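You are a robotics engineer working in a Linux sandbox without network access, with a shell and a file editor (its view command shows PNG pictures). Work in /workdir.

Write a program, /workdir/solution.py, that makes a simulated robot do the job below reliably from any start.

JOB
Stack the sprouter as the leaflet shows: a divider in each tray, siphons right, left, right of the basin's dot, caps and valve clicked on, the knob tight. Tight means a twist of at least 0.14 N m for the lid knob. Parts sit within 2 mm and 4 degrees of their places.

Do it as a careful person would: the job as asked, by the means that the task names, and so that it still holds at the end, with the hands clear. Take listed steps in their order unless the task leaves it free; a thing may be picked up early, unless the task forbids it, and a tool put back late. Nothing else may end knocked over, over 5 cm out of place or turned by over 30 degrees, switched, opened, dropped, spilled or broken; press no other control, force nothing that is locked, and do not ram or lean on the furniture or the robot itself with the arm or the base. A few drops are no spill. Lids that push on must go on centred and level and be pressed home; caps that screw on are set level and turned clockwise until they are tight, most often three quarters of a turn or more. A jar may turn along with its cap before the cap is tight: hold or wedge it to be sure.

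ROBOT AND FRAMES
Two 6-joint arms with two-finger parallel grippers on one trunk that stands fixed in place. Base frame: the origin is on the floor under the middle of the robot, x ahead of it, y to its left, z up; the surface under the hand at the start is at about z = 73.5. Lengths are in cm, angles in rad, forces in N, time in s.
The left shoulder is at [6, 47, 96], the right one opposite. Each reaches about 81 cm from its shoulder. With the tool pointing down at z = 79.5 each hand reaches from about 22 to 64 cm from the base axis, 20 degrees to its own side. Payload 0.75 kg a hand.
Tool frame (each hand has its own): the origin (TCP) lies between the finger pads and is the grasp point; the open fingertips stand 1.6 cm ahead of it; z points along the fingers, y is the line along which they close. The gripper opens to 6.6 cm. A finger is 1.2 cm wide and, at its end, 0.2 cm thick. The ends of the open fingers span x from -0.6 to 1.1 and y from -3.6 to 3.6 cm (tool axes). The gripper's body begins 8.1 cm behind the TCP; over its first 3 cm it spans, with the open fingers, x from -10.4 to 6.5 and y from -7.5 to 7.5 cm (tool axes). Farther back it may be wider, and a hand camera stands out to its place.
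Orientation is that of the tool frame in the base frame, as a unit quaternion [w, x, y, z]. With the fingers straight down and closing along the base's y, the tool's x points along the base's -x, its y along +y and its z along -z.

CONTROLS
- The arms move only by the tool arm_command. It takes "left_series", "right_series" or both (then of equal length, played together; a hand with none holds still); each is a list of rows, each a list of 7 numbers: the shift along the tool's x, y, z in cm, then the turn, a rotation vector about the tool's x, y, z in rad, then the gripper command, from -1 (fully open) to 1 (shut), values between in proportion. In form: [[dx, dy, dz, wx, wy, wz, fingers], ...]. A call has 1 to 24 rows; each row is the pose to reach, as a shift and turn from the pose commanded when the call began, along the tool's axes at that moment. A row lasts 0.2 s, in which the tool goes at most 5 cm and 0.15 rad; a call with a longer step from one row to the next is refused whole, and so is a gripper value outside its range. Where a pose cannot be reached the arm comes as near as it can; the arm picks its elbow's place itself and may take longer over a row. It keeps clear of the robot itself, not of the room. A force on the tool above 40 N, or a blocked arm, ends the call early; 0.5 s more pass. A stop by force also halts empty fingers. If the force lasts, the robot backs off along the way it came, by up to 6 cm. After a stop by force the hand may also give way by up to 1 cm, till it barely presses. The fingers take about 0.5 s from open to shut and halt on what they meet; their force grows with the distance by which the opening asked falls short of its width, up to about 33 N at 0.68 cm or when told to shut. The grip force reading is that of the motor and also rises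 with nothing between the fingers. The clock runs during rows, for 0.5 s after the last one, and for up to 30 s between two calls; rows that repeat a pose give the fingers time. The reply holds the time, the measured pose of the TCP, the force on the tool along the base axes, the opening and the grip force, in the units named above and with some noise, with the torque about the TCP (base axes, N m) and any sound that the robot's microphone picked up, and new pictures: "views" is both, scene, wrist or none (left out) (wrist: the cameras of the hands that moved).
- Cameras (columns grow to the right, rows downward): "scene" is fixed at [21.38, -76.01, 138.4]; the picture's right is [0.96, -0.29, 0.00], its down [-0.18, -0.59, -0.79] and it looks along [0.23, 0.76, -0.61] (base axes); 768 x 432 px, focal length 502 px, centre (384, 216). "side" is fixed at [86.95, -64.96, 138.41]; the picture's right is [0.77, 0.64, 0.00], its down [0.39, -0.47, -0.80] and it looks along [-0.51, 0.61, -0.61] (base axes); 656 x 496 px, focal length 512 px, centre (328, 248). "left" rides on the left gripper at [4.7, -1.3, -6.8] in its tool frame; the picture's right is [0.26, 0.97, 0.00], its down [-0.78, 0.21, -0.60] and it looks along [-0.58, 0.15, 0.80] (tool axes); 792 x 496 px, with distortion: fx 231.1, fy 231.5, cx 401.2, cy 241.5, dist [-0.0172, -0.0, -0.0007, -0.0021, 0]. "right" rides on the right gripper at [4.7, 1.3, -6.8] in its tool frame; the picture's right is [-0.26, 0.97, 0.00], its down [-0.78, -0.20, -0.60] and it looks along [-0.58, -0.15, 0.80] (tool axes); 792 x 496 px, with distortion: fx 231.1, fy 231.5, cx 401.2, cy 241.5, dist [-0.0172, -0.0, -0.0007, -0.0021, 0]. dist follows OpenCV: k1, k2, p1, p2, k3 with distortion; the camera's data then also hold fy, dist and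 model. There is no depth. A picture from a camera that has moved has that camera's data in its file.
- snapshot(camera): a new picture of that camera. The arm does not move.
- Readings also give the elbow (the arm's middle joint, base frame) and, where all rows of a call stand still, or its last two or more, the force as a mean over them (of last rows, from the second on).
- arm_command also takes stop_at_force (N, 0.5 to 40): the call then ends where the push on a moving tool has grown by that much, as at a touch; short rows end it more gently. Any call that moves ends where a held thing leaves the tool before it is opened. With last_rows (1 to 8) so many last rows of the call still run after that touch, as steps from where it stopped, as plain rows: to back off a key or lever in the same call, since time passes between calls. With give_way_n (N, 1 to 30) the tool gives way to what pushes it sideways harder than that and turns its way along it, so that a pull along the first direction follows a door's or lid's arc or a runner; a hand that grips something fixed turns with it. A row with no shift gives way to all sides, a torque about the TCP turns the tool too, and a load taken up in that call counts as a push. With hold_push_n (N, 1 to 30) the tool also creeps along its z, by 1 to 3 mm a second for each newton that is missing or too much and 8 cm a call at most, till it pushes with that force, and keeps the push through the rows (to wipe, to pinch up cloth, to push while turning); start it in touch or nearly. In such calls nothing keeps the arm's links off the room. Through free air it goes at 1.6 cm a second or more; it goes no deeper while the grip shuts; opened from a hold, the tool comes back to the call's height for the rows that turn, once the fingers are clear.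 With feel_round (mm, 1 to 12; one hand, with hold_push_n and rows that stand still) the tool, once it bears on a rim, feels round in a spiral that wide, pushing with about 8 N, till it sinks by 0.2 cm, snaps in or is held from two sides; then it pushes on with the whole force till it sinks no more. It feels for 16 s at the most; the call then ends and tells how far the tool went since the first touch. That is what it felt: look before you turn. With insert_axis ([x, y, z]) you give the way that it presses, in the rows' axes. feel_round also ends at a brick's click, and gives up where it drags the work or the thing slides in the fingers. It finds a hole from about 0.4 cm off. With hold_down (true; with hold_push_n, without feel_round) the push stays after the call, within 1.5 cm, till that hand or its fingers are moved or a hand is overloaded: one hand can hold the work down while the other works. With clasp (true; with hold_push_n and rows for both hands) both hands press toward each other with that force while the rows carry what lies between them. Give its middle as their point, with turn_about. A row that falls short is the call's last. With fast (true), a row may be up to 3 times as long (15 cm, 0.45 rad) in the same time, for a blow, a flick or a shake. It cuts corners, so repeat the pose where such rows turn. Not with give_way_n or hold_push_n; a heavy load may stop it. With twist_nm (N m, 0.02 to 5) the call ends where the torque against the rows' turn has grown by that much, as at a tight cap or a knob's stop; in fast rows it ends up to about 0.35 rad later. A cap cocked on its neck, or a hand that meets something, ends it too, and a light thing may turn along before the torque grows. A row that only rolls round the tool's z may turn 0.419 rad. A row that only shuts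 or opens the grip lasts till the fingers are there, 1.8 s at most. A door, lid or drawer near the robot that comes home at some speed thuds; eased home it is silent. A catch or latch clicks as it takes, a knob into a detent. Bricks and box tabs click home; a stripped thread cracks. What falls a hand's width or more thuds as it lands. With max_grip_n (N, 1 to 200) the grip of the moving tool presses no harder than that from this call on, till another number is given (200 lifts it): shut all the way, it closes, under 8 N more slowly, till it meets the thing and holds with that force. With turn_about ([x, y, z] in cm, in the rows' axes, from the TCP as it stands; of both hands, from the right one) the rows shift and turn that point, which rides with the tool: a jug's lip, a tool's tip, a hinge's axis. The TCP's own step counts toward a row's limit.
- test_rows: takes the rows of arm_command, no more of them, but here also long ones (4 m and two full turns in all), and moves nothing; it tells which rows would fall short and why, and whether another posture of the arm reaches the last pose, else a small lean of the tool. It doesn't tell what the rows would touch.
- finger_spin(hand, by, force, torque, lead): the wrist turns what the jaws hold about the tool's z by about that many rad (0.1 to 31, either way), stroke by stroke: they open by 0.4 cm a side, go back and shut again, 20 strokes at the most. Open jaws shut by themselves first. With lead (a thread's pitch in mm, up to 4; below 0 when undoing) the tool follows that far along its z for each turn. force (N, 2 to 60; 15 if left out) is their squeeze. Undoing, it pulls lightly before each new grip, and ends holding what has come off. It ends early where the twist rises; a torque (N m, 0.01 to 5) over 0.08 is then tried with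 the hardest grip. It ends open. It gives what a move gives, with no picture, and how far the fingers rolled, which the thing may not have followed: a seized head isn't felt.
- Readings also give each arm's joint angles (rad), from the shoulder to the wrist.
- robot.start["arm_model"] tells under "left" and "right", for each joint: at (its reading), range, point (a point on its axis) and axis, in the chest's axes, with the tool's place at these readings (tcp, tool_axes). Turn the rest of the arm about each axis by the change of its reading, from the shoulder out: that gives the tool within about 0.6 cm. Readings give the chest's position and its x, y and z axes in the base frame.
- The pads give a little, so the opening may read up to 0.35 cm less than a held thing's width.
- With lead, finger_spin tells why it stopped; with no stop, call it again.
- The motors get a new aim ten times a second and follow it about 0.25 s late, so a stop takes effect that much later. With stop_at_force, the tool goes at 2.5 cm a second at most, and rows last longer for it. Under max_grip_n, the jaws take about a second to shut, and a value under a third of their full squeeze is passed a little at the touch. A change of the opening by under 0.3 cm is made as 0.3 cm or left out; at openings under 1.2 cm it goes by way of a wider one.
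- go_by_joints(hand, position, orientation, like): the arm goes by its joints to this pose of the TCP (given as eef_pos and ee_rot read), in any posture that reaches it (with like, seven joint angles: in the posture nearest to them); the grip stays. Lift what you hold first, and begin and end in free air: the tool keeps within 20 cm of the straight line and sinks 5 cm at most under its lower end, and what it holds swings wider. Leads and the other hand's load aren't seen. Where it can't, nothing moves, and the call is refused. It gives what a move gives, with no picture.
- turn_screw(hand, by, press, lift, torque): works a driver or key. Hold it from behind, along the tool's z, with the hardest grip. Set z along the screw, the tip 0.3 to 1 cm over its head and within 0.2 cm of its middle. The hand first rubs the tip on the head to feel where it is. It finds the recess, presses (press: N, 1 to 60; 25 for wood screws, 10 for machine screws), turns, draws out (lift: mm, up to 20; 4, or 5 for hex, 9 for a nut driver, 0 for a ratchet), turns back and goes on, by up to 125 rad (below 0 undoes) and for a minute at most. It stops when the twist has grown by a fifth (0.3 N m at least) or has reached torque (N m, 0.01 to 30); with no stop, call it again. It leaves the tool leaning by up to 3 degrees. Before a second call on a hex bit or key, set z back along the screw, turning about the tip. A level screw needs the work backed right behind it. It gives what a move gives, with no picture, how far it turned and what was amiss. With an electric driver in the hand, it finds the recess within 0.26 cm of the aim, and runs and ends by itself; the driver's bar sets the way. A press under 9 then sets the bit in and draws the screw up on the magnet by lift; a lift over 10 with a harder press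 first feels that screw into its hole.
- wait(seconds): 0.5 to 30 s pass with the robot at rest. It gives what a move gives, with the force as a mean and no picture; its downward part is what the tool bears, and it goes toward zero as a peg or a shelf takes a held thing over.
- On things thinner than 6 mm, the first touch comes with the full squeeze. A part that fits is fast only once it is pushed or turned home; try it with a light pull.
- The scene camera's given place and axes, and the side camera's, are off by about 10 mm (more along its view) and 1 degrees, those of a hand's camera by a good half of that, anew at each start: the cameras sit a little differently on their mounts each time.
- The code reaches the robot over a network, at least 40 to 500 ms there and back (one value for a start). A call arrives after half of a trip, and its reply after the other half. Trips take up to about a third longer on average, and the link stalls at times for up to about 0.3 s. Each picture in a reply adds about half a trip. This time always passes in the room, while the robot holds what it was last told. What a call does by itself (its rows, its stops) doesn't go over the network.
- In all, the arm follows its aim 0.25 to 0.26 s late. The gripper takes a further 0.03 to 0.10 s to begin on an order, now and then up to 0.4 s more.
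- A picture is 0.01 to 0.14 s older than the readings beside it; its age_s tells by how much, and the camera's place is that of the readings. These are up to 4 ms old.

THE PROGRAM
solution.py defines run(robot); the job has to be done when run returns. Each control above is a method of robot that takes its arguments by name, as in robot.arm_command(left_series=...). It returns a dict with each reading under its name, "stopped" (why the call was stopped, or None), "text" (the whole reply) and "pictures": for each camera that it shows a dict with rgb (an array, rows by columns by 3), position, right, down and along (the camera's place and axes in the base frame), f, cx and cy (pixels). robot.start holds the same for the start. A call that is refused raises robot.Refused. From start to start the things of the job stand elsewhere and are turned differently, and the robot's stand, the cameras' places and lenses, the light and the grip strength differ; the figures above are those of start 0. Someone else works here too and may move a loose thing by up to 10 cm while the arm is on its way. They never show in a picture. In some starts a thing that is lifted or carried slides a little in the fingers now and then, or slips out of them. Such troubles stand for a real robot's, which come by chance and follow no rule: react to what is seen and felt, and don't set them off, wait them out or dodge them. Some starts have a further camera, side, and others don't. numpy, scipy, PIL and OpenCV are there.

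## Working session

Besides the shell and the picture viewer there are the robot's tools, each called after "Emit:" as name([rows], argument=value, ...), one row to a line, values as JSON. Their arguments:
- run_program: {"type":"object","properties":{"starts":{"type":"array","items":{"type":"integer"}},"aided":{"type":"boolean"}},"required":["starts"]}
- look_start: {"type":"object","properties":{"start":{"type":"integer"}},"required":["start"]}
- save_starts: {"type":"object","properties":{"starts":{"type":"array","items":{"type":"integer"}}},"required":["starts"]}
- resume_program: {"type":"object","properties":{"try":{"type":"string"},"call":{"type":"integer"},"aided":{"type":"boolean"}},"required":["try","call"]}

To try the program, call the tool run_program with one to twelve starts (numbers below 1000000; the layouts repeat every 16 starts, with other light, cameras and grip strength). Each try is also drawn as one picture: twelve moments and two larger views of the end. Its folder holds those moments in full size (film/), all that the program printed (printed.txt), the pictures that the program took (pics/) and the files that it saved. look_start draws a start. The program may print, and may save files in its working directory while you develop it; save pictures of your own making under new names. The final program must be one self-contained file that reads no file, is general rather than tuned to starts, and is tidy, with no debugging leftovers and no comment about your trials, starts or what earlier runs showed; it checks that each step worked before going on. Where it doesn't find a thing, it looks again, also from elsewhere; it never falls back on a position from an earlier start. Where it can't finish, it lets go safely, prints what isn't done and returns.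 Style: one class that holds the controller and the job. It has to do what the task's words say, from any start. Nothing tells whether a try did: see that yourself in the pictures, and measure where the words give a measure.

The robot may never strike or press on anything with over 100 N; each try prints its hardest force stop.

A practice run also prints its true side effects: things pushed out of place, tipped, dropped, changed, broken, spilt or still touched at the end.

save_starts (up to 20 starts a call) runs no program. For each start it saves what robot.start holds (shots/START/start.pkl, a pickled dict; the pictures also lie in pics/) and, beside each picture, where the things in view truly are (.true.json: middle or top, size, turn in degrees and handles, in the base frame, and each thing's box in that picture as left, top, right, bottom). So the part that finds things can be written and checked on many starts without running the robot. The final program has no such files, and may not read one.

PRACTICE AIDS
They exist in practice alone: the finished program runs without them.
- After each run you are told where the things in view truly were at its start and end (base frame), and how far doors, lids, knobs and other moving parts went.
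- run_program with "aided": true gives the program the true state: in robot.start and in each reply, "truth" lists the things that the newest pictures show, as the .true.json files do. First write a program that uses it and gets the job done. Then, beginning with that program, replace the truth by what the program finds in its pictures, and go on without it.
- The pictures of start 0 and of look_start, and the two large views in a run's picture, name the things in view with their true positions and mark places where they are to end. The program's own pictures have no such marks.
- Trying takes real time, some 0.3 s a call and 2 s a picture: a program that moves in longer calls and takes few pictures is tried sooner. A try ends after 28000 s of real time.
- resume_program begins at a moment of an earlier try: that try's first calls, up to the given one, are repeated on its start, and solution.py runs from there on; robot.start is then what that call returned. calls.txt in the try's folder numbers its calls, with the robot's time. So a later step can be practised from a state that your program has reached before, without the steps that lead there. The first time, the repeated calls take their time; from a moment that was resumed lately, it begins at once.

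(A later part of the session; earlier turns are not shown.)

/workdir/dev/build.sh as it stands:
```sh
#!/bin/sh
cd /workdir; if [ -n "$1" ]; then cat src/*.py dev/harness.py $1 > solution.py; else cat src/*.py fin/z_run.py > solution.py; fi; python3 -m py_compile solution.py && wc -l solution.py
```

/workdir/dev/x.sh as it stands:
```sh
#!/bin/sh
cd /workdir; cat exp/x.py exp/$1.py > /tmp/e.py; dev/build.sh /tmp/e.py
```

```bash
cd /workdir && for s in 50 51 52 53 55 56 57 58 60 61 62 63; do echo -n "$s: "; grep "roll" runs/028_start$s/dbg.txt | awk '{printf "%s/%s ", ($3>1?"L":"s"), $NF}' | cut -c1-330; echo; done; grep "roll" runs/028_start50/dbg.txt | tail -22
```

```text
50: L/0.02 L/0.04 L/0.04 L/0.02 L/0.05 L/0.01 L/0.06 L/0.08 L/0.02 L/0.02 L/0.07 L/0.06 L/0.08 L/0.03 L/0.05 L/-0.2 s/0.13 s/0.17 s/0.22 s/0.25 s/0.24 s/0.22 s/0.17 s/0.23 s/0.24 s/0.27 s/0.3 s/0.26 s/0.27 s/0.29 s/0.27 s/0.38 

51: L/0.06 L/0.05 L/0.06 L/0.06 L/0.03 L/0.01 L/0.03 L/0.06 L/0.06 L/0.04 L/0.03 L/0.01 L/0.05 L/0.05 L/0.04 L/-0.22 s/0.13 s/0.2 s/0.23 s/0.23 s/0.28 s/0.26 s/0.29 s/0.29 s/0.25 s/0.28 s/0.27 s/0.28 s/0.32 

52: L/0.05 L/0.04 L/0.02 L/0.0 L/0.05 L/-0.01 L/0.07 L/0.05 L/0.06 L/0.05 L/0.03 L/0.06 L/0.07 L/-0.02 L/0.04 L/-0.16 s/0.11 s/0.21 s/0.2 s/0.22 s/0.25 s/0.23 s/0.23 s/0.27 s/0.26 s/0.29 s/0.26 s/0.26 s/0.28 s/0.28 s/0.34 

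53: L/0.02 L/0.07 L/0.04 L/0.03 L/0.06 L/0.06 L/0.05 L/0.04 L/0.05 L/0.06 L/0.05 L/0.02 L/0.04 L/0.06 L/0.0 L/-0.18 s/0.13 s/0.18 s/0.22 s/0.19 s/0.2 s/0.21 s/0.26 s/0.26 s/0.28 s/0.25 s/0.24 s/0.27 s/0.23 s/0.29 s/0.29 s/0.44 

55: L/0.05 L/0.04 L/0.06 L/0.09 L/0.09 L/0.02 L/0.03 L/0.05 L/0.04 L/0.05 L/0.01 L/0.04 L/0.08 L/0.03 L/0.08 L/-0.21 s/0.14 s/0.18 s/0.17 s/0.2 s/0.19 s/0.2 s/0.22 s/0.28 s/0.25 s/0.22 s/0.28 s/0.31 

56: L/0.09 L/0.04 L/0.03 L/0.07 L/0.05 L/0.07 L/0.05 L/0.04 L/0.07 L/0.03 L/0.02 L/0.01 L/0.01 L/0.05 L/0.01 L/-0.12 s/0.11 s/0.2 s/0.22 s/0.21 s/0.25 s/0.26 s/0.29 s/0.28 s/0.27 s/0.24 s/0.27 s/0.25 s/0.28 s/0.29 s/0.45 

57: L/0.08 L/0.02 L/0.05 L/0.05 L/0.05 L/0.03 L/0.02 L/0.06 L/0.08 L/0.03 L/0.06 L/0.02 L/0.05 L/0.04 L/0.07 L/-0.12 s/0.15 s/0.19 s/0.19 s/0.25 s/0.2 s/0.23 s/0.24 s/0.2 s/0.26 s/0.28 s/0.3 s/0.25 s/0.27 s/0.26 s/0.28 s/0.28 s/0.36 

58: L/0.03 L/0.05 L/0.06 L/0.03 L/0.04 L/0.06 L/0.05 L/0.03 L/0.03 L/0.02 L/0.01 L/0.06 L/0.03 L/0.04 L/0.06 L/-0.13 s/0.14 s/0.17 s/0.2 s/0.23 s/0.23 s/0.21 s/0.23 s/0.22 s/0.2 s/0.22 s/0.25 s/0.26 s/0.27 s/0.24 s/0.31 

60: L/0.05 L/0.04 L/0.04 L/0.07 L/0.06 L/0.04 L/0.05 L/0.02 L/0.02 L/0.04 L/0.02 L/0.08 L/0.02 L/0.02 L/0.05 L/-0.2 s/0.12 s/0.18 s/0.18 s/0.23 s/0.23 s/0.28 s/0.23 s/0.27 s/0.26 s/0.29 s/0.26 s/0.28 s/0.26 s/0.28 s/0.28 s/0.32 

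61: L/0.03 L/0.08 L/0.01 L/0.03 L/0.03 L/0.07 L/0.06 L/0.04 L/0.02 L/0.05 L/0.06 L/0.08 L/0.02 L/0.07 L/0.05 L/-0.14 s/0.1 s/0.23 s/0.23 s/0.23 s/0.26 s/0.21 s/0.28 s/0.29 s/0.27 s/0.29 s/0.31 

62: L/0.04 L/0.07 L/0.06 L/0.03 L/-0.01 L/0.05 L/0.07 L/0.04 L/0.07 L/0.04 L/0.02 L/0.04 L/0.03 L/0.05 L/0.07 L/-0.18 s/0.13 s/0.23 s/0.25 s/0.22 s/0.2 s/0.26 s/0.28 s/0.28 s/0.29 s/0.28 s/0.26 s/0.28 s/0.29 s/0.34 

63: L/0.04 L/0.07 L/0.09 L/0.01 L/0.04 L/0.05 L/0.05 L/0.0 L/0.01 L/0.05 L/0.04 L/0.07 L/0.09 L/0.04 L/0.05 L/-0.16 s/0.12 s/0.19 s/0.23 s/0.23 s/0.25 s/0.27 s/0.3 s/0.27 s/0.28 s/0.28 s/0.28 s/0.27 s/0.25 s/0.26 s/0.37 

456   roll 1.6 q5 0.8 z 95.62 F 11.0 M 0.07
457   roll 1.6 q5 2.39 z 95.59 F 12.1 M 0.06
471   roll 1.6 q5 -0.8 z 95.64 F 9.4 M 0.08
472   roll 1.6 q5 0.8 z 95.61 F 14.7 M 0.03
473   roll 1.6 q5 2.39 z 95.57 F 4.6 M 0.05
487   roll 1.6 q5 -1.44 z 95.37 F 2.8 M -0.2
496   roll 0.02 q5 -2.4 z 95.24 F 6.4 M 0.13
497   roll 0.02 q5 -2.39 z 95.24 F 6.1 M 0.17
498   roll 0.02 q5 -2.36 z 95.24 F 5.8 M 0.22
499   roll 0.02 q5 -2.34 z 95.23 F 11.6 M 0.25
500   roll 0.02 q5 -2.33 z 95.24 F 12.9 M 0.24
501   roll 0.02 q5 -2.31 z 95.23 F 13.9 M 0.22
502   roll 0.02 q5 -2.29 z 95.25 F 6.4 M 0.17
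503   roll 0.02 q5 -2.27 z 95.23 F 13.8 M 0.23
504   roll 0.02 q5 -2.25 z 95.25 F 7.5 M 0.24
505   roll 0.02 q5 -2.23 z 95.24 F 9.7 M 0.27
506   roll 0.02 q5 -2.21 z 95.24 F 12.7 M 0.3
507   roll 0.02 q5 -2.19 z 95.24 F 12.6 M 0.26
508   roll 0.02 q5 -2.17 z 95.24 F 9.6 M 0.27
509   roll 0.02 q5 -2.15 z 95.24 F 8.8 M 0.29
510   roll 0.02 q5 -2.13 z 95.24 F 12.4 M 0.27
511   roll 0.02 q5 -2.12 z 95.24 F 9.3 M 0.38
```

```bash
cd /workdir
dev/x.sh e11
```

```text
1846 solution.py
```

Emit:
run_program(starts=[64,65,66,70,73,77,78,80,81,86,91,107], aided=true)

```text
start 64: the program ran to its end; ended at 1230 s after 528 calls; force stops 0; side effects: none; picture: runs/029_start64/film.png
truly, at the start (base frame, cm): sprouter basin middle [49.9, 3.4, 75.5], turned -93.0 degrees; seed tray middle [35.9, 29.8, 76.3], turned -94.0 degrees; tray divider middle [51.9, -33.8, 75.6], turned -94.0 degrees; seed tray middle [35.8, 51.3, 76.2], turned 57.0 degrees; tray divider middle [51.7, -37.3, 75.6], turned -94.0 degrees; seed tray middle [50.8, 28.7, 76.3], turned -94.0 degrees; tray divider middle [51.4, -40.8, 75.6], turned -94.0 degrees; water tank middle [52.0, 43.2, 76.8], turned -94.0 degrees; sprouter lid middle [34.9, 0.1, 75.1], turned 86.0 degrees; siphon cap middle [39.6, -21.3, 75.3], turned 9.0 degrees; siphon cap middle [41.6, -24.6, 75.5], turned -94.0 degrees; siphon cap middle [41.2, -29.5, 75.5], turned -94.0 degrees; drip valve middle [29.5, -20.7, 74.5], turned 15.0 degrees; lid knob middle [35.3, -27.6, 75.9], turned 51.0 degrees; sprouter parts board middle [45.7, -29.9, 74.4], turned -94.0 degrees; sprouter parts board middle [43.9, 36.5, 74.0], turned -94.0 degrees
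truly, at the end (base frame, cm): sprouter basin middle [32.7, -2.3, 75.5], turned -89.0 degrees; seed tray middle [32.7, -2.2, 78.8], turned -89.0 degrees; tray divider middle [32.8, -2.2, 78.7], turned 91.0 degrees; seed tray middle [32.8, -2.2, 85.0], turned -90.0 degrees; tray divider middle [32.8, -2.2, 81.8], turned 91.0 degrees; seed tray middle [32.8, -2.2, 81.9], turned 91.0 degrees; tray divider middle [32.8, -2.2, 84.9], turned 90.0 degrees; water tank middle [32.8, -2.2, 88.6], turned -180.0 degrees; sprouter lid middle [32.8, -2.2, 92.0], turned 0.0 degrees; siphon cap middle [32.8, -5.0, 78.6], turned 116.0 degrees; siphon cap middle [32.7, 0.6, 81.7], turned 57.0 degrees; siphon cap middle [32.8, -5.0, 84.8], turned -66.0 degrees; drip valve middle [32.8, -2.2, 88.3], turned -59.0 degrees; lid knob middle [32.8, -2.2, 94.1], turned -159.0 degrees; sprouter parts board middle [43.9, 36.5, 74.0], turned -94.0 degrees; sprouter parts board middle [45.7, -29.9, 74.4], turned -94.0 degrees

start 65: the program ran to its end; ended at 1083 s after 512 calls; force stops 0; side effects: none; picture: runs/029_start65/film.png
truly, at the start (base frame, cm): sprouter basin middle [49.1, 14.9, 75.5], turned -78.0 degrees; seed tray middle [40.3, 35.4, 76.3], turned -86.0 degrees; tray divider middle [50.6, -20.5, 75.6], turned -92.0 degrees; seed tray middle [38.4, 51.4, 76.3], turned 87.0 degrees; tray divider middle [50.5, -24.0, 75.6], turned -92.0 degrees; seed tray middle [55.2, 36.5, 76.3], turned -86.0 degrees; tray divider middle [50.4, -27.5, 75.6], turned -92.0 degrees; water tank middle [56.2, 58.8, 76.6], turned 123.0 degrees; sprouter lid middle [49.7, -9.7, 76.1], turned -72.0 degrees; siphon cap middle [40.0, -6.7, 75.5], turned -92.0 degrees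; siphon cap middle [39.8, -11.7, 75.5], turned -92.0 degrees; siphon cap middle [39.7, -16.7, 75.5], turned -92.0 degrees; drip valve middle [32.1, -11.7, 75.5], turned 146.0 degrees; lid knob middle [34.2, -17.0, 75.9], turned -3.0 degrees; sprouter parts board middle [44.2, -16.9, 74.4], turned -92.0 degrees; sprouter parts board middle [47.2, 43.2, 74.0], turned -86.0 degrees
truly, at the end (base frame, cm): sprouter basin middle [32.8, 5.2, 75.5], turned -89.0 degrees; seed tray middle [32.8, 5.2, 78.8], turned -89.0 degrees; tray divider middle [32.8, 5.3, 78.7], turned -89.0 degrees; seed tray middle [32.9, 5.2, 85.0], turned -90.0 degrees; tray divider middle [32.9, 5.2, 81.8], turned -89.0 degrees; seed tray middle [32.8, 5.2, 81.9], turned 91.0 degrees; tray divider middle [32.9, 5.2, 84.9], turned 90.0 degrees; water tank middle [32.9, 5.1, 88.6], turned 90.0 degrees; sprouter lid middle [32.9, 5.1, 92.0], turned 0.0 degrees; siphon cap middle [32.9, 2.4, 78.6], turned -91.0 degrees; siphon cap middle [32.8, 8.0, 81.7], turned -93.0 degrees; siphon cap middle [32.9, 2.4, 84.8], turned -125.0 degrees; drip valve middle [32.9, 5.1, 88.3], turned -145.0 degrees; lid knob middle [32.9, 5.1, 94.1], turned -123.0 degrees; sprouter parts board middle [47.2, 43.2, 74.0], turned -86.0 degrees; sprouter parts board middle [44.2, -16.8, 74.4], turned -92.0 degrees
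Mishap: the tray is not where it was

start 66: the program ran to its end; ended at 1313 s after 526 calls; force stops 0; side effects: none; picture: runs/029_start66/film.png
truly, at the start (base frame, cm): sprouter basin middle [51.8, -0.3, 75.5], turned -100.0 degrees; seed tray middle [42.7, 23.2, 76.3], turned -87.0 degrees; tray divider middle [56.1, -36.4, 75.6], turned -91.0 degrees; seed tray middle [38.4, 45.7, 76.1], turned 48.0 degrees; tray divider middle [56.0, -39.9, 75.6], turned -91.0 degrees; seed tray middle [57.6, 24.1, 76.3], turned -87.0 degrees; tray divider middle [56.0, -43.4, 75.6], turned -91.0 degrees; water tank middle [56.8, 38.7, 76.8], turned -87.0 degrees; sprouter lid middle [56.1, -16.0, 75.8], turned 179.0 degrees; siphon cap middle [45.2, -22.8, 75.5], turned -91.0 degrees; siphon cap middle [45.2, -27.8, 75.5], turned -91.0 degrees; siphon cap middle [45.1, -32.8, 75.5], turned -91.0 degrees; drip valve middle [31.1, -29.3, 74.5], turned -159.0 degrees; lid knob middle [35.3, -39.8, 75.9], turned 40.0 degrees; sprouter parts board middle [49.7, 30.9, 74.0], turned -87.0 degrees; sprouter parts board middle [49.6, -32.8, 74.4], turned -91.0 degrees
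truly, at the end (base frame, cm): sprouter basin middle [36.6, -2.6, 75.5], turned -92.0 degrees; seed tray middle [36.6, -2.6, 78.8], turned -92.0 degrees; tray divider middle [36.6, -2.6, 78.7], turned 88.0 degrees; seed tray middle [36.6, -2.6, 85.0], turned -93.0 degrees; tray divider middle [36.7, -2.6, 81.8], turned -93.0 degrees; seed tray middle [36.6, -2.6, 81.9], turned 87.0 degrees; tray divider middle [36.7, -2.6, 84.9], turned 87.0 degrees; water tank middle [36.6, -2.6, 88.6], turned 86.0 degrees; sprouter lid middle [36.6, -2.6, 92.0], turned 176.0 degrees; siphon cap middle [36.5, -5.4, 78.6], turned -123.0 degrees; siphon cap middle [36.8, 0.2, 81.7], turned 58.0 degrees; drip valve middle [36.6, -2.6, 88.3], turned -152.0 degrees; lid knob middle [36.6, -2.6, 94.1], turned -174.0 degrees; sprouter parts board middle [49.6, -32.8, 74.4], turned -91.0 degrees; sprouter parts board middle [49.7, 30.9, 74.0], turned -87.0 degrees

start 70: the program ran to its end; ended at 1203 s after 535 calls; force stops 0; side effects: none; picture: runs/029_start70/film.png
truly, at the start (base frame, cm): sprouter basin middle [50.7, -0.7, 75.5], turned -105.0 degrees; seed tray middle [42.2, 22.6, 76.3], turned -91.0 degrees; tray divider middle [58.0, -38.2, 75.6], turned -90.0 degrees; seed tray middle [41.7, 39.9, 76.3], turned -55.0 degrees; tray divider middle [58.0, -41.7, 75.6], turned -90.0 degrees; seed tray middle [57.2, 22.4, 76.3], turned -91.0 degrees; tray divider middle [58.0, -45.2, 75.6], turned -90.0 degrees; water tank middle [61.9, 43.6, 76.7], turned 90.0 degrees; sprouter lid middle [59.7, -22.7, 76.1], turned -137.0 degrees; siphon cap middle [47.0, -24.7, 75.5], turned -90.0 degrees; siphon cap middle [44.0, -28.5, 75.3], turned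 99.0 degrees; siphon cap middle [47.0, -34.7, 75.5], turned -90.0 degrees; drip valve middle [34.4, -31.5, 74.5], turned 173.0 degrees; lid knob middle [41.5, -33.9, 75.9], turned 83.0 degrees; sprouter parts board middle [51.5, -34.7, 74.4], turned -90.0 degrees; sprouter parts board middle [49.8, 29.8, 74.0], turned -91.0 degrees
truly, at the end (base frame, cm): sprouter basin middle [36.7, -2.8, 75.5], turned -90.0 degrees; seed tray middle [36.7, -2.7, 78.8], turned -90.0 degrees; tray divider middle [36.8, -2.7, 78.7], turned 90.0 degrees; seed tray middle [36.7, -2.7, 85.0], turned -90.0 degrees; tray divider middle [36.8, -2.7, 81.8], turned -90.0 degrees; seed tray middle [36.7, -2.7, 81.9], turned 90.0 degrees; tray divider middle [36.7, -2.7, 84.9], turned -90.0 degrees; water tank middle [36.7, -2.7, 88.6], turned -1.0 degrees; sprouter lid middle [36.7, -2.7, 92.0], turned -1.0 degrees; siphon cap middle [36.7, -5.5, 78.6], turned -122.0 degrees; siphon cap middle [36.7, 0.1, 81.7], turned 45.0 degrees; siphon cap middle [36.7, -5.5, 84.8], turned -61.0 degrees; drip valve middle [36.7, -2.7, 88.3], turned -49.0 degrees; lid knob middle [36.7, -2.7, 94.1], turned 53.0 degrees; sprouter parts board middle [51.5, -34.7, 74.4], turned -90.0 degrees; sprouter parts board middle [49.8, 29.8, 74.0], turned -91.0 degrees

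start 73: the program ran to its end; ended at 1256 s after 572 calls; force stops 0; side effects: none; picture: runs/029_start73/film.png
truly, at the start (base frame, cm): sprouter basin middle [48.7, 5.0, 75.5], turned -72.0 degrees; seed tray middle [36.5, 25.8, 76.3], turned -95.0 degrees; tray divider middle [53.5, -31.3, 75.6], turned -76.0 degrees; seed tray middle [34.7, 43.7, 76.3], turned 179.0 degrees; tray divider middle [54.3, -34.7, 75.6], turned -76.0 degrees; seed tray middle [51.5, 24.6, 76.3], turned -95.0 degrees; tray divider middle [55.2, -38.1, 75.6], turned -76.0 degrees; water tank middle [56.3, 47.2, 76.6], turned 22.0 degrees; sprouter lid middle [48.8, -13.0, 75.9], turned 41.0 degrees; siphon cap middle [37.7, -20.5, 75.3], turned 6.0 degrees; siphon cap middle [33.7, -23.5, 75.3], turned 35.0 degrees; siphon cap middle [40.8, -32.1, 75.3], turned 53.0 degrees; drip valve middle [26.6, -21.3, 74.5], turned -162.0 degrees; lid knob middle [32.4, -30.1, 75.9], turned 77.0 degrees; sprouter parts board middle [46.4, -29.5, 74.4], turned -76.0 degrees; sprouter parts board middle [44.6, 32.5, 74.0], turned -95.0 degrees
truly, at the end (base frame, cm): sprouter basin middle [32.5, -1.5, 75.5], turned -87.0 degrees; seed tray middle [32.5, -1.5, 78.8], turned -87.0 degrees; tray divider middle [32.6, -1.5, 78.7], turned 93.0 degrees; seed tray middle [32.5, -1.4, 85.0], turned -88.0 degrees; tray divider middle [32.6, -1.4, 81.8], turned -88.0 degrees; seed tray middle [32.5, -1.5, 81.9], turned 92.0 degrees; tray divider middle [32.6, -1.5, 84.9], turned 92.0 degrees; water tank middle [32.5, -1.4, 88.6], turned -88.0 degrees; sprouter lid middle [32.5, -1.4, 92.0], turned -89.0 degrees; siphon cap middle [32.6, -4.3, 78.6], turned 87.0 degrees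; siphon cap middle [32.6, -4.2, 84.8], turned -34.0 degrees; siphon cap middle [32.4, 1.3, 81.7], turned -76.0 degrees; drip valve middle [32.5, -1.4, 88.3], turned -153.0 degrees; lid knob middle [32.5, -1.4, 94.1], turned -102.0 degrees; sprouter parts board middle [44.6, 32.5, 74.0], turned -95.0 degrees; sprouter parts board middle [46.4, -29.6, 74.4], turned -76.0 degrees

start 77: the program ran to its end; ended at 1244 s after 560 calls; force stops 0; side effects: none; picture: runs/029_start77/film.png
truly, at the start (base frame, cm): sprouter basin middle [49.2, 14.8, 75.5], turned -93.0 degrees; seed tray middle [38.1, 38.8, 76.3], turned -99.0 degrees; tray divider middle [52.1, -21.2, 75.6], turned -92.0 degrees; seed tray middle [40.4, 61.3, 76.1], turned -158.0 degrees; tray divider middle [52.0, -24.7, 75.6], turned -92.0 degrees; seed tray middle [52.9, 36.4, 76.3], turned -99.0 degrees; tray divider middle [51.9, -28.2, 75.6], turned -92.0 degrees; water tank middle [60.2, 56.1, 76.8], turned -14.0 degrees; sprouter lid middle [52.4, -1.8, 75.9], turned -13.0 degrees; siphon cap middle [41.5, -7.3, 75.5], turned -92.0 degrees; siphon cap middle [41.0, -13.9, 75.3], turned 179.0 degrees; siphon cap middle [41.2, -17.3, 75.5], turned -92.0 degrees; drip valve middle [37.0, -10.2, 75.5], turned 91.0 degrees; lid knob middle [35.6, -25.1, 75.9], turned -89.0 degrees; sprouter parts board middle [45.7, -17.5, 74.4], turned -92.0 degrees; sprouter parts board middle [46.6, 44.8, 74.0], turned -99.0 degrees
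truly, at the end (base frame, cm): sprouter basin middle [32.6, 4.4, 75.5], turned -89.0 degrees; seed tray middle [32.6, 4.5, 78.8], turned -90.0 degrees; tray divider middle [32.6, 4.5, 78.7], turned -90.0 degrees; seed tray middle [32.7, 4.5, 85.0], turned -90.0 degrees; tray divider middle [32.7, 4.5, 81.8], turned -90.0 degrees; seed tray middle [32.6, 4.5, 81.9], turned 90.0 degrees; tray divider middle [32.7, 4.5, 84.9], turned -90.0 degrees; water tank middle [32.7, 4.6, 88.6], turned -91.0 degrees; sprouter lid middle [32.7, 4.6, 92.0], turned -91.0 degrees; siphon cap middle [32.6, 1.7, 78.6], turned -61.0 degrees; siphon cap middle [32.7, 1.7, 84.8], turned -153.0 degrees; siphon cap middle [32.6, 7.3, 81.7], turned 147.0 degrees; drip valve middle [32.7, 4.6, 88.3], turned 161.0 degrees; lid knob middle [32.7, 4.6, 94.1], turned 150.0 degrees; sprouter parts board middle [46.6, 44.8, 74.0], turned -99.0 degrees; sprouter parts board middle [45.7, -17.4, 74.4], turned -92.0 degrees
Mishap: the tray is not where it was

start 78: the program ran to its end; ended at 708 s after 286 calls; force stops 0; side effects: none; picture: runs/029_start78/film.png
truly, at the start (base frame, cm): sprouter basin middle [47.8, 4.5, 75.5], turned -82.0 degrees; seed tray middle [38.8, 28.8, 76.3], turned -86.0 degrees; tray divider middle [51.7, -30.6, 75.6], turned -100.0 degrees; seed tray middle [33.5, 50.9, 76.1], turned -174.0 degrees; tray divider middle [51.2, -34.1, 75.6], turned -100.0 degrees; seed tray middle [53.7, 29.8, 76.3], turned -86.0 degrees; tray divider middle [50.6, -37.5, 75.6], turned -100.0 degrees; water tank middle [46.9, 51.7, 76.6], turned -177.0 degrees; sprouter lid middle [54.0, -17.5, 76.1], turned 81.0 degrees; siphon cap middle [43.1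, -15.5, 75.5], turned -100.0 degrees; siphon cap middle [42.4, -23.3, 75.3], turned -62.0 degrees; siphon cap middle [41.0, -27.8, 75.3], turned -8.0 degrees; drip valve middle [38.0, -23.1, 75.5], turned 97.0 degrees; lid knob middle [35.4, -32.5, 75.9], turned 151.0 degrees; sprouter parts board middle [45.9, -26.1, 74.4], turned -100.0 degrees; sprouter parts board middle [45.8, 36.6, 74.0], turned -86.0 degrees
truly, at the end (base frame, cm): sprouter basin middle [32.6, -1.9, 75.5], turned -88.0 degrees; seed tray middle [38.8, 28.8, 76.3], turned -86.0 degrees; tray divider middle [51.7, -30.6, 75.6], turned -100.0 degrees; seed tray middle [33.5, 50.9, 76.1], turned -174.0 degrees; tray divider middle [51.2, -34.1, 75.6], turned -100.0 degrees; seed tray middle [53.7, 29.8, 76.3], turned -86.0 degrees; tray divider middle [50.6, -37.5, 75.6], turned -100.0 degrees; water tank middle [46.9, 51.7, 76.6], turned -177.0 degrees; sprouter lid middle [54.0, -17.5, 76.1], turned 81.0 degrees; siphon cap middle [43.1, -15.5, 75.5], turned -100.0 degrees; siphon cap middle [42.4, -23.3, 75.3], turned -61.0 degrees; siphon cap middle [49.5, -43.1, 74.3], turned 3.0 degrees; drip valve middle [38.0, -23.1, 75.5], turned 96.0 degrees; lid knob middle [35.4, -32.5, 75.9], turned 151.0 degrees; sprouter parts board middle [45.8, 36.6, 74.0], turned -86.0 degrees; sprouter parts board middle [45.9, -26.1, 74.4], turned -100.0 degrees
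Mishap: no clear way
Mishap: no clear way
Mishap: no clear way
Mishap: no clear way
Mishap: no clear way
Mishap: no clear way
Mishap: no clear way
Mishap: no clear way
Mishap: no clear way
Mishap: no clear way
Mishap: no clear way
Mishap: no clear way

start 80: the program ran to its end; ended at 1376 s after 547 calls; force stops 0; side effects: none; picture: runs/029_start80/film.png
truly, at the start (base frame, cm): sprouter basin middle [49.9, 3.4, 75.5], turned -93.0 degrees; seed tray middle [35.9, 29.8, 76.3], turned -94.0 degrees; tray divider middle [51.9, -33.9, 75.6], turned -94.0 degrees; seed tray middle [35.9, 51.3, 76.2], turned 57.0 degrees; tray divider middle [51.7, -37.3, 75.6], turned -94.0 degrees; seed tray middle [50.8, 28.7, 76.3], turned -94.0 degrees; tray divider middle [51.4, -40.8, 75.6], turned -94.0 degrees; water tank middle [52.0, 43.2, 76.8], turned -94.0 degrees; sprouter lid middle [34.9, 0.1, 75.1], turned 86.0 degrees; siphon cap middle [39.6, -21.3, 75.3], turned 9.0 degrees; siphon cap middle [41.6, -24.6, 75.5], turned -94.0 degrees; siphon cap middle [41.2, -29.6, 75.5], turned -94.0 degrees; drip valve middle [29.5, -20.7, 74.5], turned 15.0 degrees; lid knob middle [35.3, -27.6, 75.9], turned 51.0 degrees; sprouter parts board middle [45.7, -29.9, 74.4], turned -94.0 degrees; sprouter parts board middle [43.9, 36.5, 74.0], turned -94.0 degrees
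truly, at the end (base frame, cm): sprouter basin middle [31.9, -2.5, 75.5], turned -91.0 degrees; seed tray middle [31.9, -2.5, 78.8], turned -91.0 degrees; tray divider middle [31.9, -2.5, 78.7], turned 89.0 degrees; seed tray middle [32.0, -2.5, 85.0], turned -92.0 degrees; tray divider middle [32.0, -2.4, 81.8], turned -91.0 degrees; seed tray middle [31.9, -2.5, 81.9], turned 89.0 degrees; tray divider middle [32.0, -2.4, 84.9], turned 88.0 degrees; water tank middle [32.0, -2.4, 88.6], turned 178.0 degrees; sprouter lid middle [32.0, -2.4, 92.0], turned -3.0 degrees; siphon cap middle [31.9, -5.3, 78.6], turned 85.0 degrees; siphon cap middle [32.0, 0.3, 81.7], turned -125.0 degrees; siphon cap middle [31.9, -5.2, 84.8], turned -95.0 degrees; drip valve middle [32.0, -2.4, 88.3], turned -60.0 degrees; lid knob middle [32.0, -2.4, 94.1], turned 79.0 degrees; sprouter parts board middle [43.9, 36.5, 74.0], turned -94.0 degrees; sprouter parts board middle [45.7, -29.9, 74.4], turned -94.0 degrees
Mishap: the lid does not sit in its place

start 81: the program ran to its end; ended at 1116 s after 498 calls; force stops 0; side effects: none; picture: runs/029_start81/film.png
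truly, at the start (base frame, cm): sprouter basin middle [49.1, 14.9, 75.5], turned -78.0 degrees; seed tray middle [40.3, 35.4, 76.3], turned -86.0 degrees; tray divider middle [50.6, -20.5, 75.6], turned -92.0 degrees; seed tray middle [38.4, 51.4, 76.3], turned 87.0 degrees; tray divider middle [50.5, -24.0, 75.6], turned -92.0 degrees; seed tray middle [55.2, 36.5, 76.3], turned -86.0 degrees; tray divider middle [50.4, -27.5, 75.6], turned -92.0 degrees; water tank middle [56.2, 58.8, 76.6], turned 123.0 degrees; sprouter lid middle [49.7, -9.7, 76.1], turned -72.0 degrees; siphon cap middle [40.0, -6.7, 75.5], turned -92.0 degrees; siphon cap middle [39.8, -11.7, 75.5], turned -92.0 degrees; siphon cap middle [39.7, -16.7, 75.5], turned -92.0 degrees; drip valve middle [32.1, -11.7, 75.5], turned 146.0 degrees; lid knob middle [34.2, -17.0, 75.9], turned -3.0 degrees; sprouter parts board middle [47.2, 43.2, 74.0], turned -86.0 degrees; sprouter parts board middle [44.2, -16.9, 74.4], turned -92.0 degrees
truly, at the end (base frame, cm): sprouter basin middle [32.5, 4.9, 75.5], turned -89.0 degrees; seed tray middle [32.5, 4.9, 78.8], turned -90.0 degrees; tray divider middle [32.5, 4.9, 78.7], turned -90.0 degrees; seed tray middle [32.4, 4.9, 85.0], turned -90.0 degrees; tray divider middle [32.4, 4.9, 81.8], turned -90.0 degrees; seed tray middle [32.4, 4.9, 81.9], turned 90.0 degrees; tray divider middle [32.4, 4.9, 84.9], turned 90.0 degrees; water tank middle [32.4, 4.9, 88.6], turned 0.0 degrees; sprouter lid middle [32.4, 4.9, 92.0], turned -1.0 degrees; siphon cap middle [32.5, 2.1, 78.6], turned -62.0 degrees; siphon cap middle [32.4, 7.7, 81.7], turned -92.0 degrees; siphon cap middle [32.4, 2.1, 84.8], turned -152.0 degrees; drip valve middle [32.4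, 4.9, 88.3], turned -109.0 degrees; lid knob middle [32.4, 4.9, 94.1], turned -125.0 degrees; sprouter parts board middle [47.2, 43.2, 74.0], turned -86.0 degrees; sprouter parts board middle [44.2, -16.8, 74.4], turned -91.0 degrees
Mishap: the valve is not where it was

start 86: the program ran to its end; ended at 1170 s after 541 calls; force stops 0; side effects: none; picture: runs/029_start86/film.png
truly, at the start (base frame, cm): sprouter basin middle [50.7, -0.7, 75.5], turned -105.0 degrees; seed tray middle [42.2, 22.6, 76.3], turned -91.0 degrees; tray divider middle [58.0, -38.2, 75.6], turned -90.0 degrees; seed tray middle [41.7, 39.9, 76.3], turned -55.0 degrees; tray divider middle [58.0, -41.7, 75.6], turned -90.0 degrees; seed tray middle [57.2, 22.4, 76.3], turned -91.0 degrees; tray divider middle [58.0, -45.2, 75.6], turned -90.0 degrees; water tank middle [61.9, 43.6, 76.7], turned 90.0 degrees; sprouter lid middle [59.7, -22.7, 76.1], turned -137.0 degrees; siphon cap middle [47.0, -24.7, 75.5], turned -90.0 degrees; siphon cap middle [44.0, -28.5, 75.3], turned 99.0 degrees; siphon cap middle [47.0, -34.7, 75.5], turned -90.0 degrees; drip valve middle [34.4, -31.5, 74.5], turned 173.0 degrees; lid knob middle [41.5, -33.9, 75.9], turned 83.0 degrees; sprouter parts board middle [51.5, -34.7, 74.4], turned -90.0 degrees; sprouter parts board middle [49.8, 29.8, 74.0], turned -91.0 degrees
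truly, at the end (base frame, cm): sprouter basin middle [37.3, -3.3, 75.5], turned -92.0 degrees; seed tray middle [37.3, -3.3, 78.8], turned -92.0 degrees; tray divider middle [37.3, -3.2, 78.7], turned -92.0 degrees; seed tray middle [37.4, -3.2, 85.0], turned -92.0 degrees; tray divider middle [37.4, -3.2, 81.8], turned -92.0 degrees; seed tray middle [37.3, -3.2, 81.9], turned 88.0 degrees; tray divider middle [37.4, -3.2, 84.9], turned -92.0 degrees; water tank middle [37.4, -3.2, 88.6], turned -3.0 degrees; sprouter lid middle [37.4, -3.2, 92.0], turned -93.0 degrees; siphon cap middle [37.2, -6.1, 78.6], turned -33.0 degrees; siphon cap middle [37.5, -0.4, 81.7], turned 38.0 degrees; siphon cap middle [37.3, -6.0, 84.8], turned -1.0 degrees; drip valve middle [37.4, -3.2, 88.3], turned -81.0 degrees; lid knob middle [37.4, -3.2, 94.1], turned -11.0 degrees; sprouter parts board middle [51.5, -34.7, 74.4], turned -90.0 degrees; sprouter parts board middle [49.8, 29.8, 74.0], turned -91.0 degrees
Mishap: the tray is not where it was

start 91: the program ran to its end; ended at 1369 s after 597 calls; force stops 0; side effects: none; picture: runs/029_start91/film.png
truly, at the start (base frame, cm): sprouter basin middle [45.1, 12.7, 75.5], turned -108.0 degrees; seed tray middle [38.8, 34.9, 76.3], turned -98.0 degrees; tray divider middle [50.8, -17.5, 75.6], turned -95.0 degrees; seed tray middle [41.9, 52.6, 76.3], turned 69.0 degrees; tray divider middle [50.5, -21.0, 75.6], turned -95.0 degrees; seed tray middle [53.7, 32.9, 76.3], turned -98.0 degrees; tray divider middle [50.2, -24.5, 75.6], turned -95.0 degrees; water tank middle [60.2, 52.6, 76.8], turned -7.0 degrees; sprouter lid middle [55.2, -6.8, 76.1], turned -100.0 degrees; siphon cap middle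 [41.1, -3.0, 75.5], turned -95.0 degrees; siphon cap middle [40.6, -8.0, 75.5], turned -95.0 degrees; siphon cap middle [40.2, -13.0, 75.5], turned -95.0 degrees; drip valve middle [35.7, -0.6, 75.5], turned -18.0 degrees; lid knob middle [30.7, -13.0, 75.9], turned 127.0 degrees; sprouter parts board middle [44.7, -13.4, 74.4], turned -95.0 degrees; sprouter parts board middle [47.3, 41.1, 74.0], turned -98.0 degrees
truly, at the end (base frame, cm): sprouter basin middle [34.3, 10.9, 75.5], turned -74.0 degrees; seed tray middle [34.3, 10.9, 78.8], turned -74.0 degrees; tray divider middle [34.3, 10.9, 78.7], turned 106.0 degrees; seed tray middle [34.4, 10.9, 85.0], turned -75.0 degrees; tray divider middle [34.3, 10.9, 81.8], turned -75.0 degrees; seed tray middle [34.3, 10.9, 81.9], turned 105.0 degrees; tray divider middle [34.4, 10.9, 84.9], turned -75.0 degrees; water tank middle [34.4, 10.9, 88.6], turned -75.0 degrees; sprouter lid middle [34.4, 10.9, 92.0], turned -76.0 degrees; siphon cap middle [35.1, 8.2, 78.6], turned -64.0 degrees; siphon cap middle [33.6, 13.6, 81.7], turned -169.0 degrees; siphon cap middle [35.1, 8.2, 84.8], turned -110.0 degrees; drip valve middle [34.4, 10.8, 88.3], turned -45.0 degrees; lid knob middle [34.4, 10.9, 94.1], turned 141.0 degrees; sprouter parts board middle [47.3, 41.1, 74.0], turned -98.0 degrees; napkin middle [63.1, -44.4, 75.7], its own corners [[73.9, -44.6, 74.1], [64.1, -40.8, 73.5], [52.1, -41.8, 73.6], [61.0, -50.2, 73.6]], 16% lying open
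Mishap: the valve is not where it was
Mishap: the divider does not sit in its place

start 107: the program ran to its end; ended at 1354 s after 579 calls; force stops 0; side effects: none; picture: runs/029_start107/film.png
truly, at the start (base frame, cm): sprouter basin middle [45.1, 12.7, 75.5], turned -108.0 degrees; seed tray middle [38.8, 34.9, 76.3], turned -98.0 degrees; tray divider middle [50.8, -17.5, 75.6], turned -95.0 degrees; seed tray middle [41.9, 52.6, 76.3], turned 69.0 degrees; tray divider middle [50.5, -21.0, 75.6], turned -95.0 degrees; seed tray middle [53.7, 32.9, 76.3], turned -98.0 degrees; tray divider middle [50.2, -24.5, 75.6], turned -95.0 degrees; water tank middle [60.2, 52.6, 76.8], turned -7.0 degrees; sprouter lid middle [55.2, -6.8, 76.1], turned -100.0 degrees; siphon cap middle [41.1, -3.0, 75.5], turned -95.0 degrees; siphon cap middle [40.6, -8.0, 75.5], turned -95.0 degrees; siphon cap middle [40.2, -13.0, 75.5], turned -95.0 degrees; drip valve middle [35.7, -0.6, 75.5], turned -18.0 degrees; lid knob middle [30.7, -13.0, 75.9], turned 127.0 degrees; sprouter parts board middle [47.3, 41.1, 74.0], turned -98.0 degrees; sprouter parts board middle [44.7, -13.4, 74.4], turned -95.0 degrees
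truly, at the end (base frame, cm): sprouter basin middle [34.1, 10.9, 75.5], turned -74.0 degrees; seed tray middle [34.1, 10.9, 78.8], turned -75.0 degrees; tray divider middle [34.1, 10.9, 78.7], turned -75.0 degrees; seed tray middle [34.2, 10.8, 85.0], turned -75.0 degrees; tray divider middle [34.2, 10.9, 81.8], turned -75.0 degrees; seed tray middle [34.1, 10.9, 81.9], turned 105.0 degrees; tray divider middle [34.2, 10.9, 84.9], turned -75.0 degrees; water tank middle [34.2, 10.8, 88.6], turned -75.0 degrees; sprouter lid middle [34.3, 10.8, 92.0], turned -75.0 degrees; siphon cap middle [34.9, 8.2, 78.6], turned 98.0 degrees; siphon cap middle [33.4, 13.6, 81.7], turned -172.0 degrees; siphon cap middle [34.9, 8.1, 84.8], turned -112.0 degrees; drip valve middle [34.2, 10.8, 88.3], turned 74.0 degrees; lid knob middle [34.3, 10.8, 94.1], turned 142.0 degrees; sprouter parts board middle [47.3, 41.1, 74.0], turned -98.0 degrees; napkin middle [63.1, -44.4, 75.7], its own corners [[73.9, -44.6, 74.1], [64.1, -40.8, 73.5], [52.1, -41.8, 73.6], [61.0, -50.2, 73.6]], 16% lying open
```

```bash
cd /workdir && sed -n 1,60p runs/029_start78/dbg.txt | cut -c1-200; ls runs/029_start78; echo; grep -B7 -A6 "does not sit" runs/029_start{80,91}/dbg.txt | cut -d/ -f2- | cut -c1-200
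```

```text
41 table 73.58279526592212 14 lost [] ends [-64.8  72.4]
44   fit basin/2 0.45 seen 1.8: 0.3 1.1 0.4 0 0 -0.1
44 GRAB basin left [47.8  4.3 75.6] lean 0 to [32.8 -2.  75.6]
46   fit basin/1 0.46 seen 0.7: -0.3 0.1 0 0 0 0
48   miss -0.3 -0.2 0.8 -0.1 0.1 0.1
57   fit basin/2 0.50 seen 1.8: 0.7 0 0.9 0 0 0.6
62   fit cap/2 0.54 seen 1.5: -0.8 0.4 -0.7 1.4
62   orient cap 0.74 turned 0
64   fit cap/2 0.68 seen 2.0: -0.5 0.1 0 0.1
64 GRAB cap right [ 40.8 -28.   75.2] lean 0 to [ 48.8 -44.4  74.4]
66   fit cap/1 0.79 seen 1.0: -0.2 0.3 0.6 0.3
71   miss -1 -0.2 1.8 -0.2 0.5 0
73   hold w 1.48 0.76 seen 0.7: 0.1 0 -1.5 0 -0.4 0
74   hold w 1.48 0.58 seen 0.7: 0 0 -0.1 0 -0.2 0
81   fit cap/2 0.48 seen 1.5: 3.3 -0.4 -1.6 0.4
81   orient cap 0.57 turned 0
84   fit cap/2 0.43 seen 2.0: -0.5 0.3 -0.8 0.2
84 GRAB cap right [ 49.1 -44.4  74.1] lean 45 to [ 44.8 -43.6  74.6]
86   fit cap/1 0.54 seen 1.0: -0.2 0.2 0.3 0
89   miss 0.1 -0.2 1.3 0.4 -0.3 0.3
91   hold w 1.48 0.57 seen 0.9: 0.3 0 -0.8 0 -0.5 0
91 MISHAP Mishap('no clear way')
92   hold w 1.48 0.63 seen 0.9: -0.1 0 0 0 -0.1 0
100   fit cap/2 0.38 seen 1.5: 1.1 0.3 0.6 3.8
100   orient cap 0.6 turned 0
103   fit cap/2 0.40 seen 1.9: -0.4 0.5 -1.1 3.4
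103 GRAB cap right [ 49.3 -44.4  74.1] lean 45 to [ 44.  -43.6  74.6]
105   fit cap/1 0.54 seen 1.0: -0.4 -0.5 0.8 0.2
109   miss -0.3 -0.1 0.9 0.1 0 -0.1
111   hold w 1.48 0.57 seen 0.9: -0.8 0 -1.8 0 -0.4 0
111 MISHAP Mishap('no clear way')
112   hold w 1.48 0.58 seen 0.9: -0.1 0 0 0 -0.1 0
120   fit cap/2 0.50 seen 1.5: 0.8 0.3 0.9 0.1
120   orient cap 0.66 turned 0
122   fit cap/2 0.64 seen 2.0: 0.2 0.7 0.1 0.9
122 GRAB cap right [ 49.3 -44.1  74.2] lean 45 to [ 45.6 -43.6  74.6]
124   fit cap/1 0.48 seen 1.0: -0.2 0.4 -0.3 1.1
126   miss 0.4 -0.5 1.3 0.3 0.3 -0.1
128   hold w 1.48 0.34 seen 1.0: 1.4 0 -0.8 0 0.2 0
128 MISHAP Mishap('no clear way')
129   hold w 1.48 0.33 seen 1.0: 0 0 0.1 0 -0.1 0
137   fit cap/2 0.40 seen 1.5: -0.5 -1.3 -0.3 2
137   orient cap 0.36 turned 0
140   fit cap/2 0.46 seen 2.0: -0.7 0.9 -0.1 1.9
140 GRAB cap right [ 49.2 -44.1  74.2] lean 45 to [ 45.6 -43.6  74.6]
140 MISHAP Mishap('no clear way')
143   fit cap/2 0.44 seen 1.5: 0.9 -0.3 0.2 0.4
143   orient cap 0.65 turned 0
145   fit cap/2 0.63 seen 2.0: 0 0.9 0.2 0.5
145 GRAB cap right [ 49.3 -44.1  74.2] lean 45 to [ 45.6 -43.6  74.6]
147   fit cap/1 0.46 seen 1.0: 0 0.2 0 0.8
150   miss 0.6 -0.1 -0.5 0.3 -0.6 -0.2
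152   hold w 1.5 0.29 seen 1.0: 1.8 0 -1.4 0 0.2 0
152 MISHAP Mishap('no clear way')
153   hold w 1.5 0.27 seen 1.0: 0.1 0 -0.1 0 0.1 0
161   fit cap/2 0.42 seen 1.5: -0.2 -1.2 -0.1 0.2
161   orient cap 0.41 turned 0
164   fit cap/2 0.35 seen 2.0: -0.6 0.9 -0.9 1.5
164 GRAB cap right [ 49.3 -44.2  74.1] lean 45 to [ 45.6 -43.6  74.6]
166   fit cap/1 0.49 seen 1.0: -0.2 -0.4 0.5 0.2
calls.txt
ck_basin1_57_167.8_32.62_-45.17.pkl
ck_stock_41_123.1_27.85_-45.13.pkl
dbg.txt
film
film.png
log.pkl
moves.pkl
pics
printed.txt
solution.py
views.pkl

029_start80/dbg.txt-391   hold w 2.07 0.88 seen 0.6: 0 0 0 -0.1 -0.1 0
029_start80/dbg.txt-393   hold w 2.07 0.89 seen 0.6: 0 0 -0.1 0 0.1 0
029_start80/dbg.txt-393   est-true [-1.   0.   1.6] base [31.9, -2.4, 88.6] 179.0 0
029_start80/dbg.txt-393   hover 0.4 -1.3 16.2 -1.4 -0.6 0
029_start80/dbg.txt-395   in True -0.6 -0.9 0.7 0.1 0.2 -0.3 F [-5.1, 8.8, 7.4]
029_start80/dbg.txt-400   fit lid/2 0.81 seen 1.8: -0.5 -0.8 1.5 2.3 0.6 -0.2
029_start80/dbg.txt-400   SEAT lid -0.5 -0.8 1.5 2.3 0.6 -0.2 [-0.1  0.1  3.4] 0.0 0
029_start80/dbg.txt:400 MISHAP Mishap('the lid does not sit in its place')
029_start80/dbg.txt-405   fit lid/2 0.78 seen 1.8: -1.1 0 0.6 0 0 -0.2
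029_start80/dbg.txt-405 GRAB lid right [31.9 -2.  92.1] lean 0 to [32.1 -1.9 91.9]
029_start80/dbg.txt-407   fit lid/1 0.85 seen 0.7: 0.2 -0.1 0.1 0 0 -0.1
029_start80/dbg.txt-409   miss -0.5 0.2 1.6 0.2 -0.2 0.2
029_start80/dbg.txt-411   hold w 2.07 0.85 seen 0.6: 0.4 -0.1 0 0.1 -0.1 -0.1
029_start80/dbg.txt-414   fit tank/2 0.63 seen 0.7: -0.9 0.9 2.2 2.3 0.5 -0.3
--
029_start91/dbg.txt-147   fit tray/2 0.82 seen 1.4: -0.1 0.1 0.3 0 0 0
029_start91/dbg.txt-147   est-true [ 1.   0.7 -0.2] base [34.4, 11.0, 78.8] -74.0 0
029_start91/dbg.txt-147   hover 0 2.7 37.8 1 -0.2 0.4
029_start91/dbg.txt-153   in True 1.2 0.3 0.1 0 0.4 -0.2 F [-1.5, -4.0, 9.0]
029_start91/dbg.txt-158   fit divider/2 0.55 seen 2.0: -1.1 -2.6 4.8 0.5 4.4 1.2
029_start91/dbg.txt-158   fit tray/2 0.65 seen 1.5: -0.1 -0.8 0.1 -0.1 0 -0.1
029_start91/dbg.txt-158   SEAT divider -0.9 -1.8 4.7 0.6 4.4 1.3 [ 0.   0.  -0.1] 0.0 0
029_start91/dbg.txt:158 MISHAP Mishap('the divider does not sit in its place')
029_start91/dbg.txt-163   fit divider/2 0.62 seen 2.0: -2 0.8 -5.9 -0.5 -4.4 -1.4
029_start91/dbg.txt-163 GRAB divider left [34.3 10.6 78.7] lean 12 to [34.6 10.7 78.8]
029_start91/dbg.txt-166   fit divider/1 0.60 seen 1.0: 3.1 1.3 -0.1 0 0 0
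029_start91/dbg.txt-167   miss 0.1 -0.4 0.4 -0.1 0.1 0.1
029_start91/dbg.txt-169   hold w 0.18 0.73 seen 0.4: -1.8 0 0.7 0 -0.5 0
029_start91/dbg.txt-172   fit tray/2 0.75 seen 1.8: 0.8 -0.5 -0.5 0 0 -0.1
```

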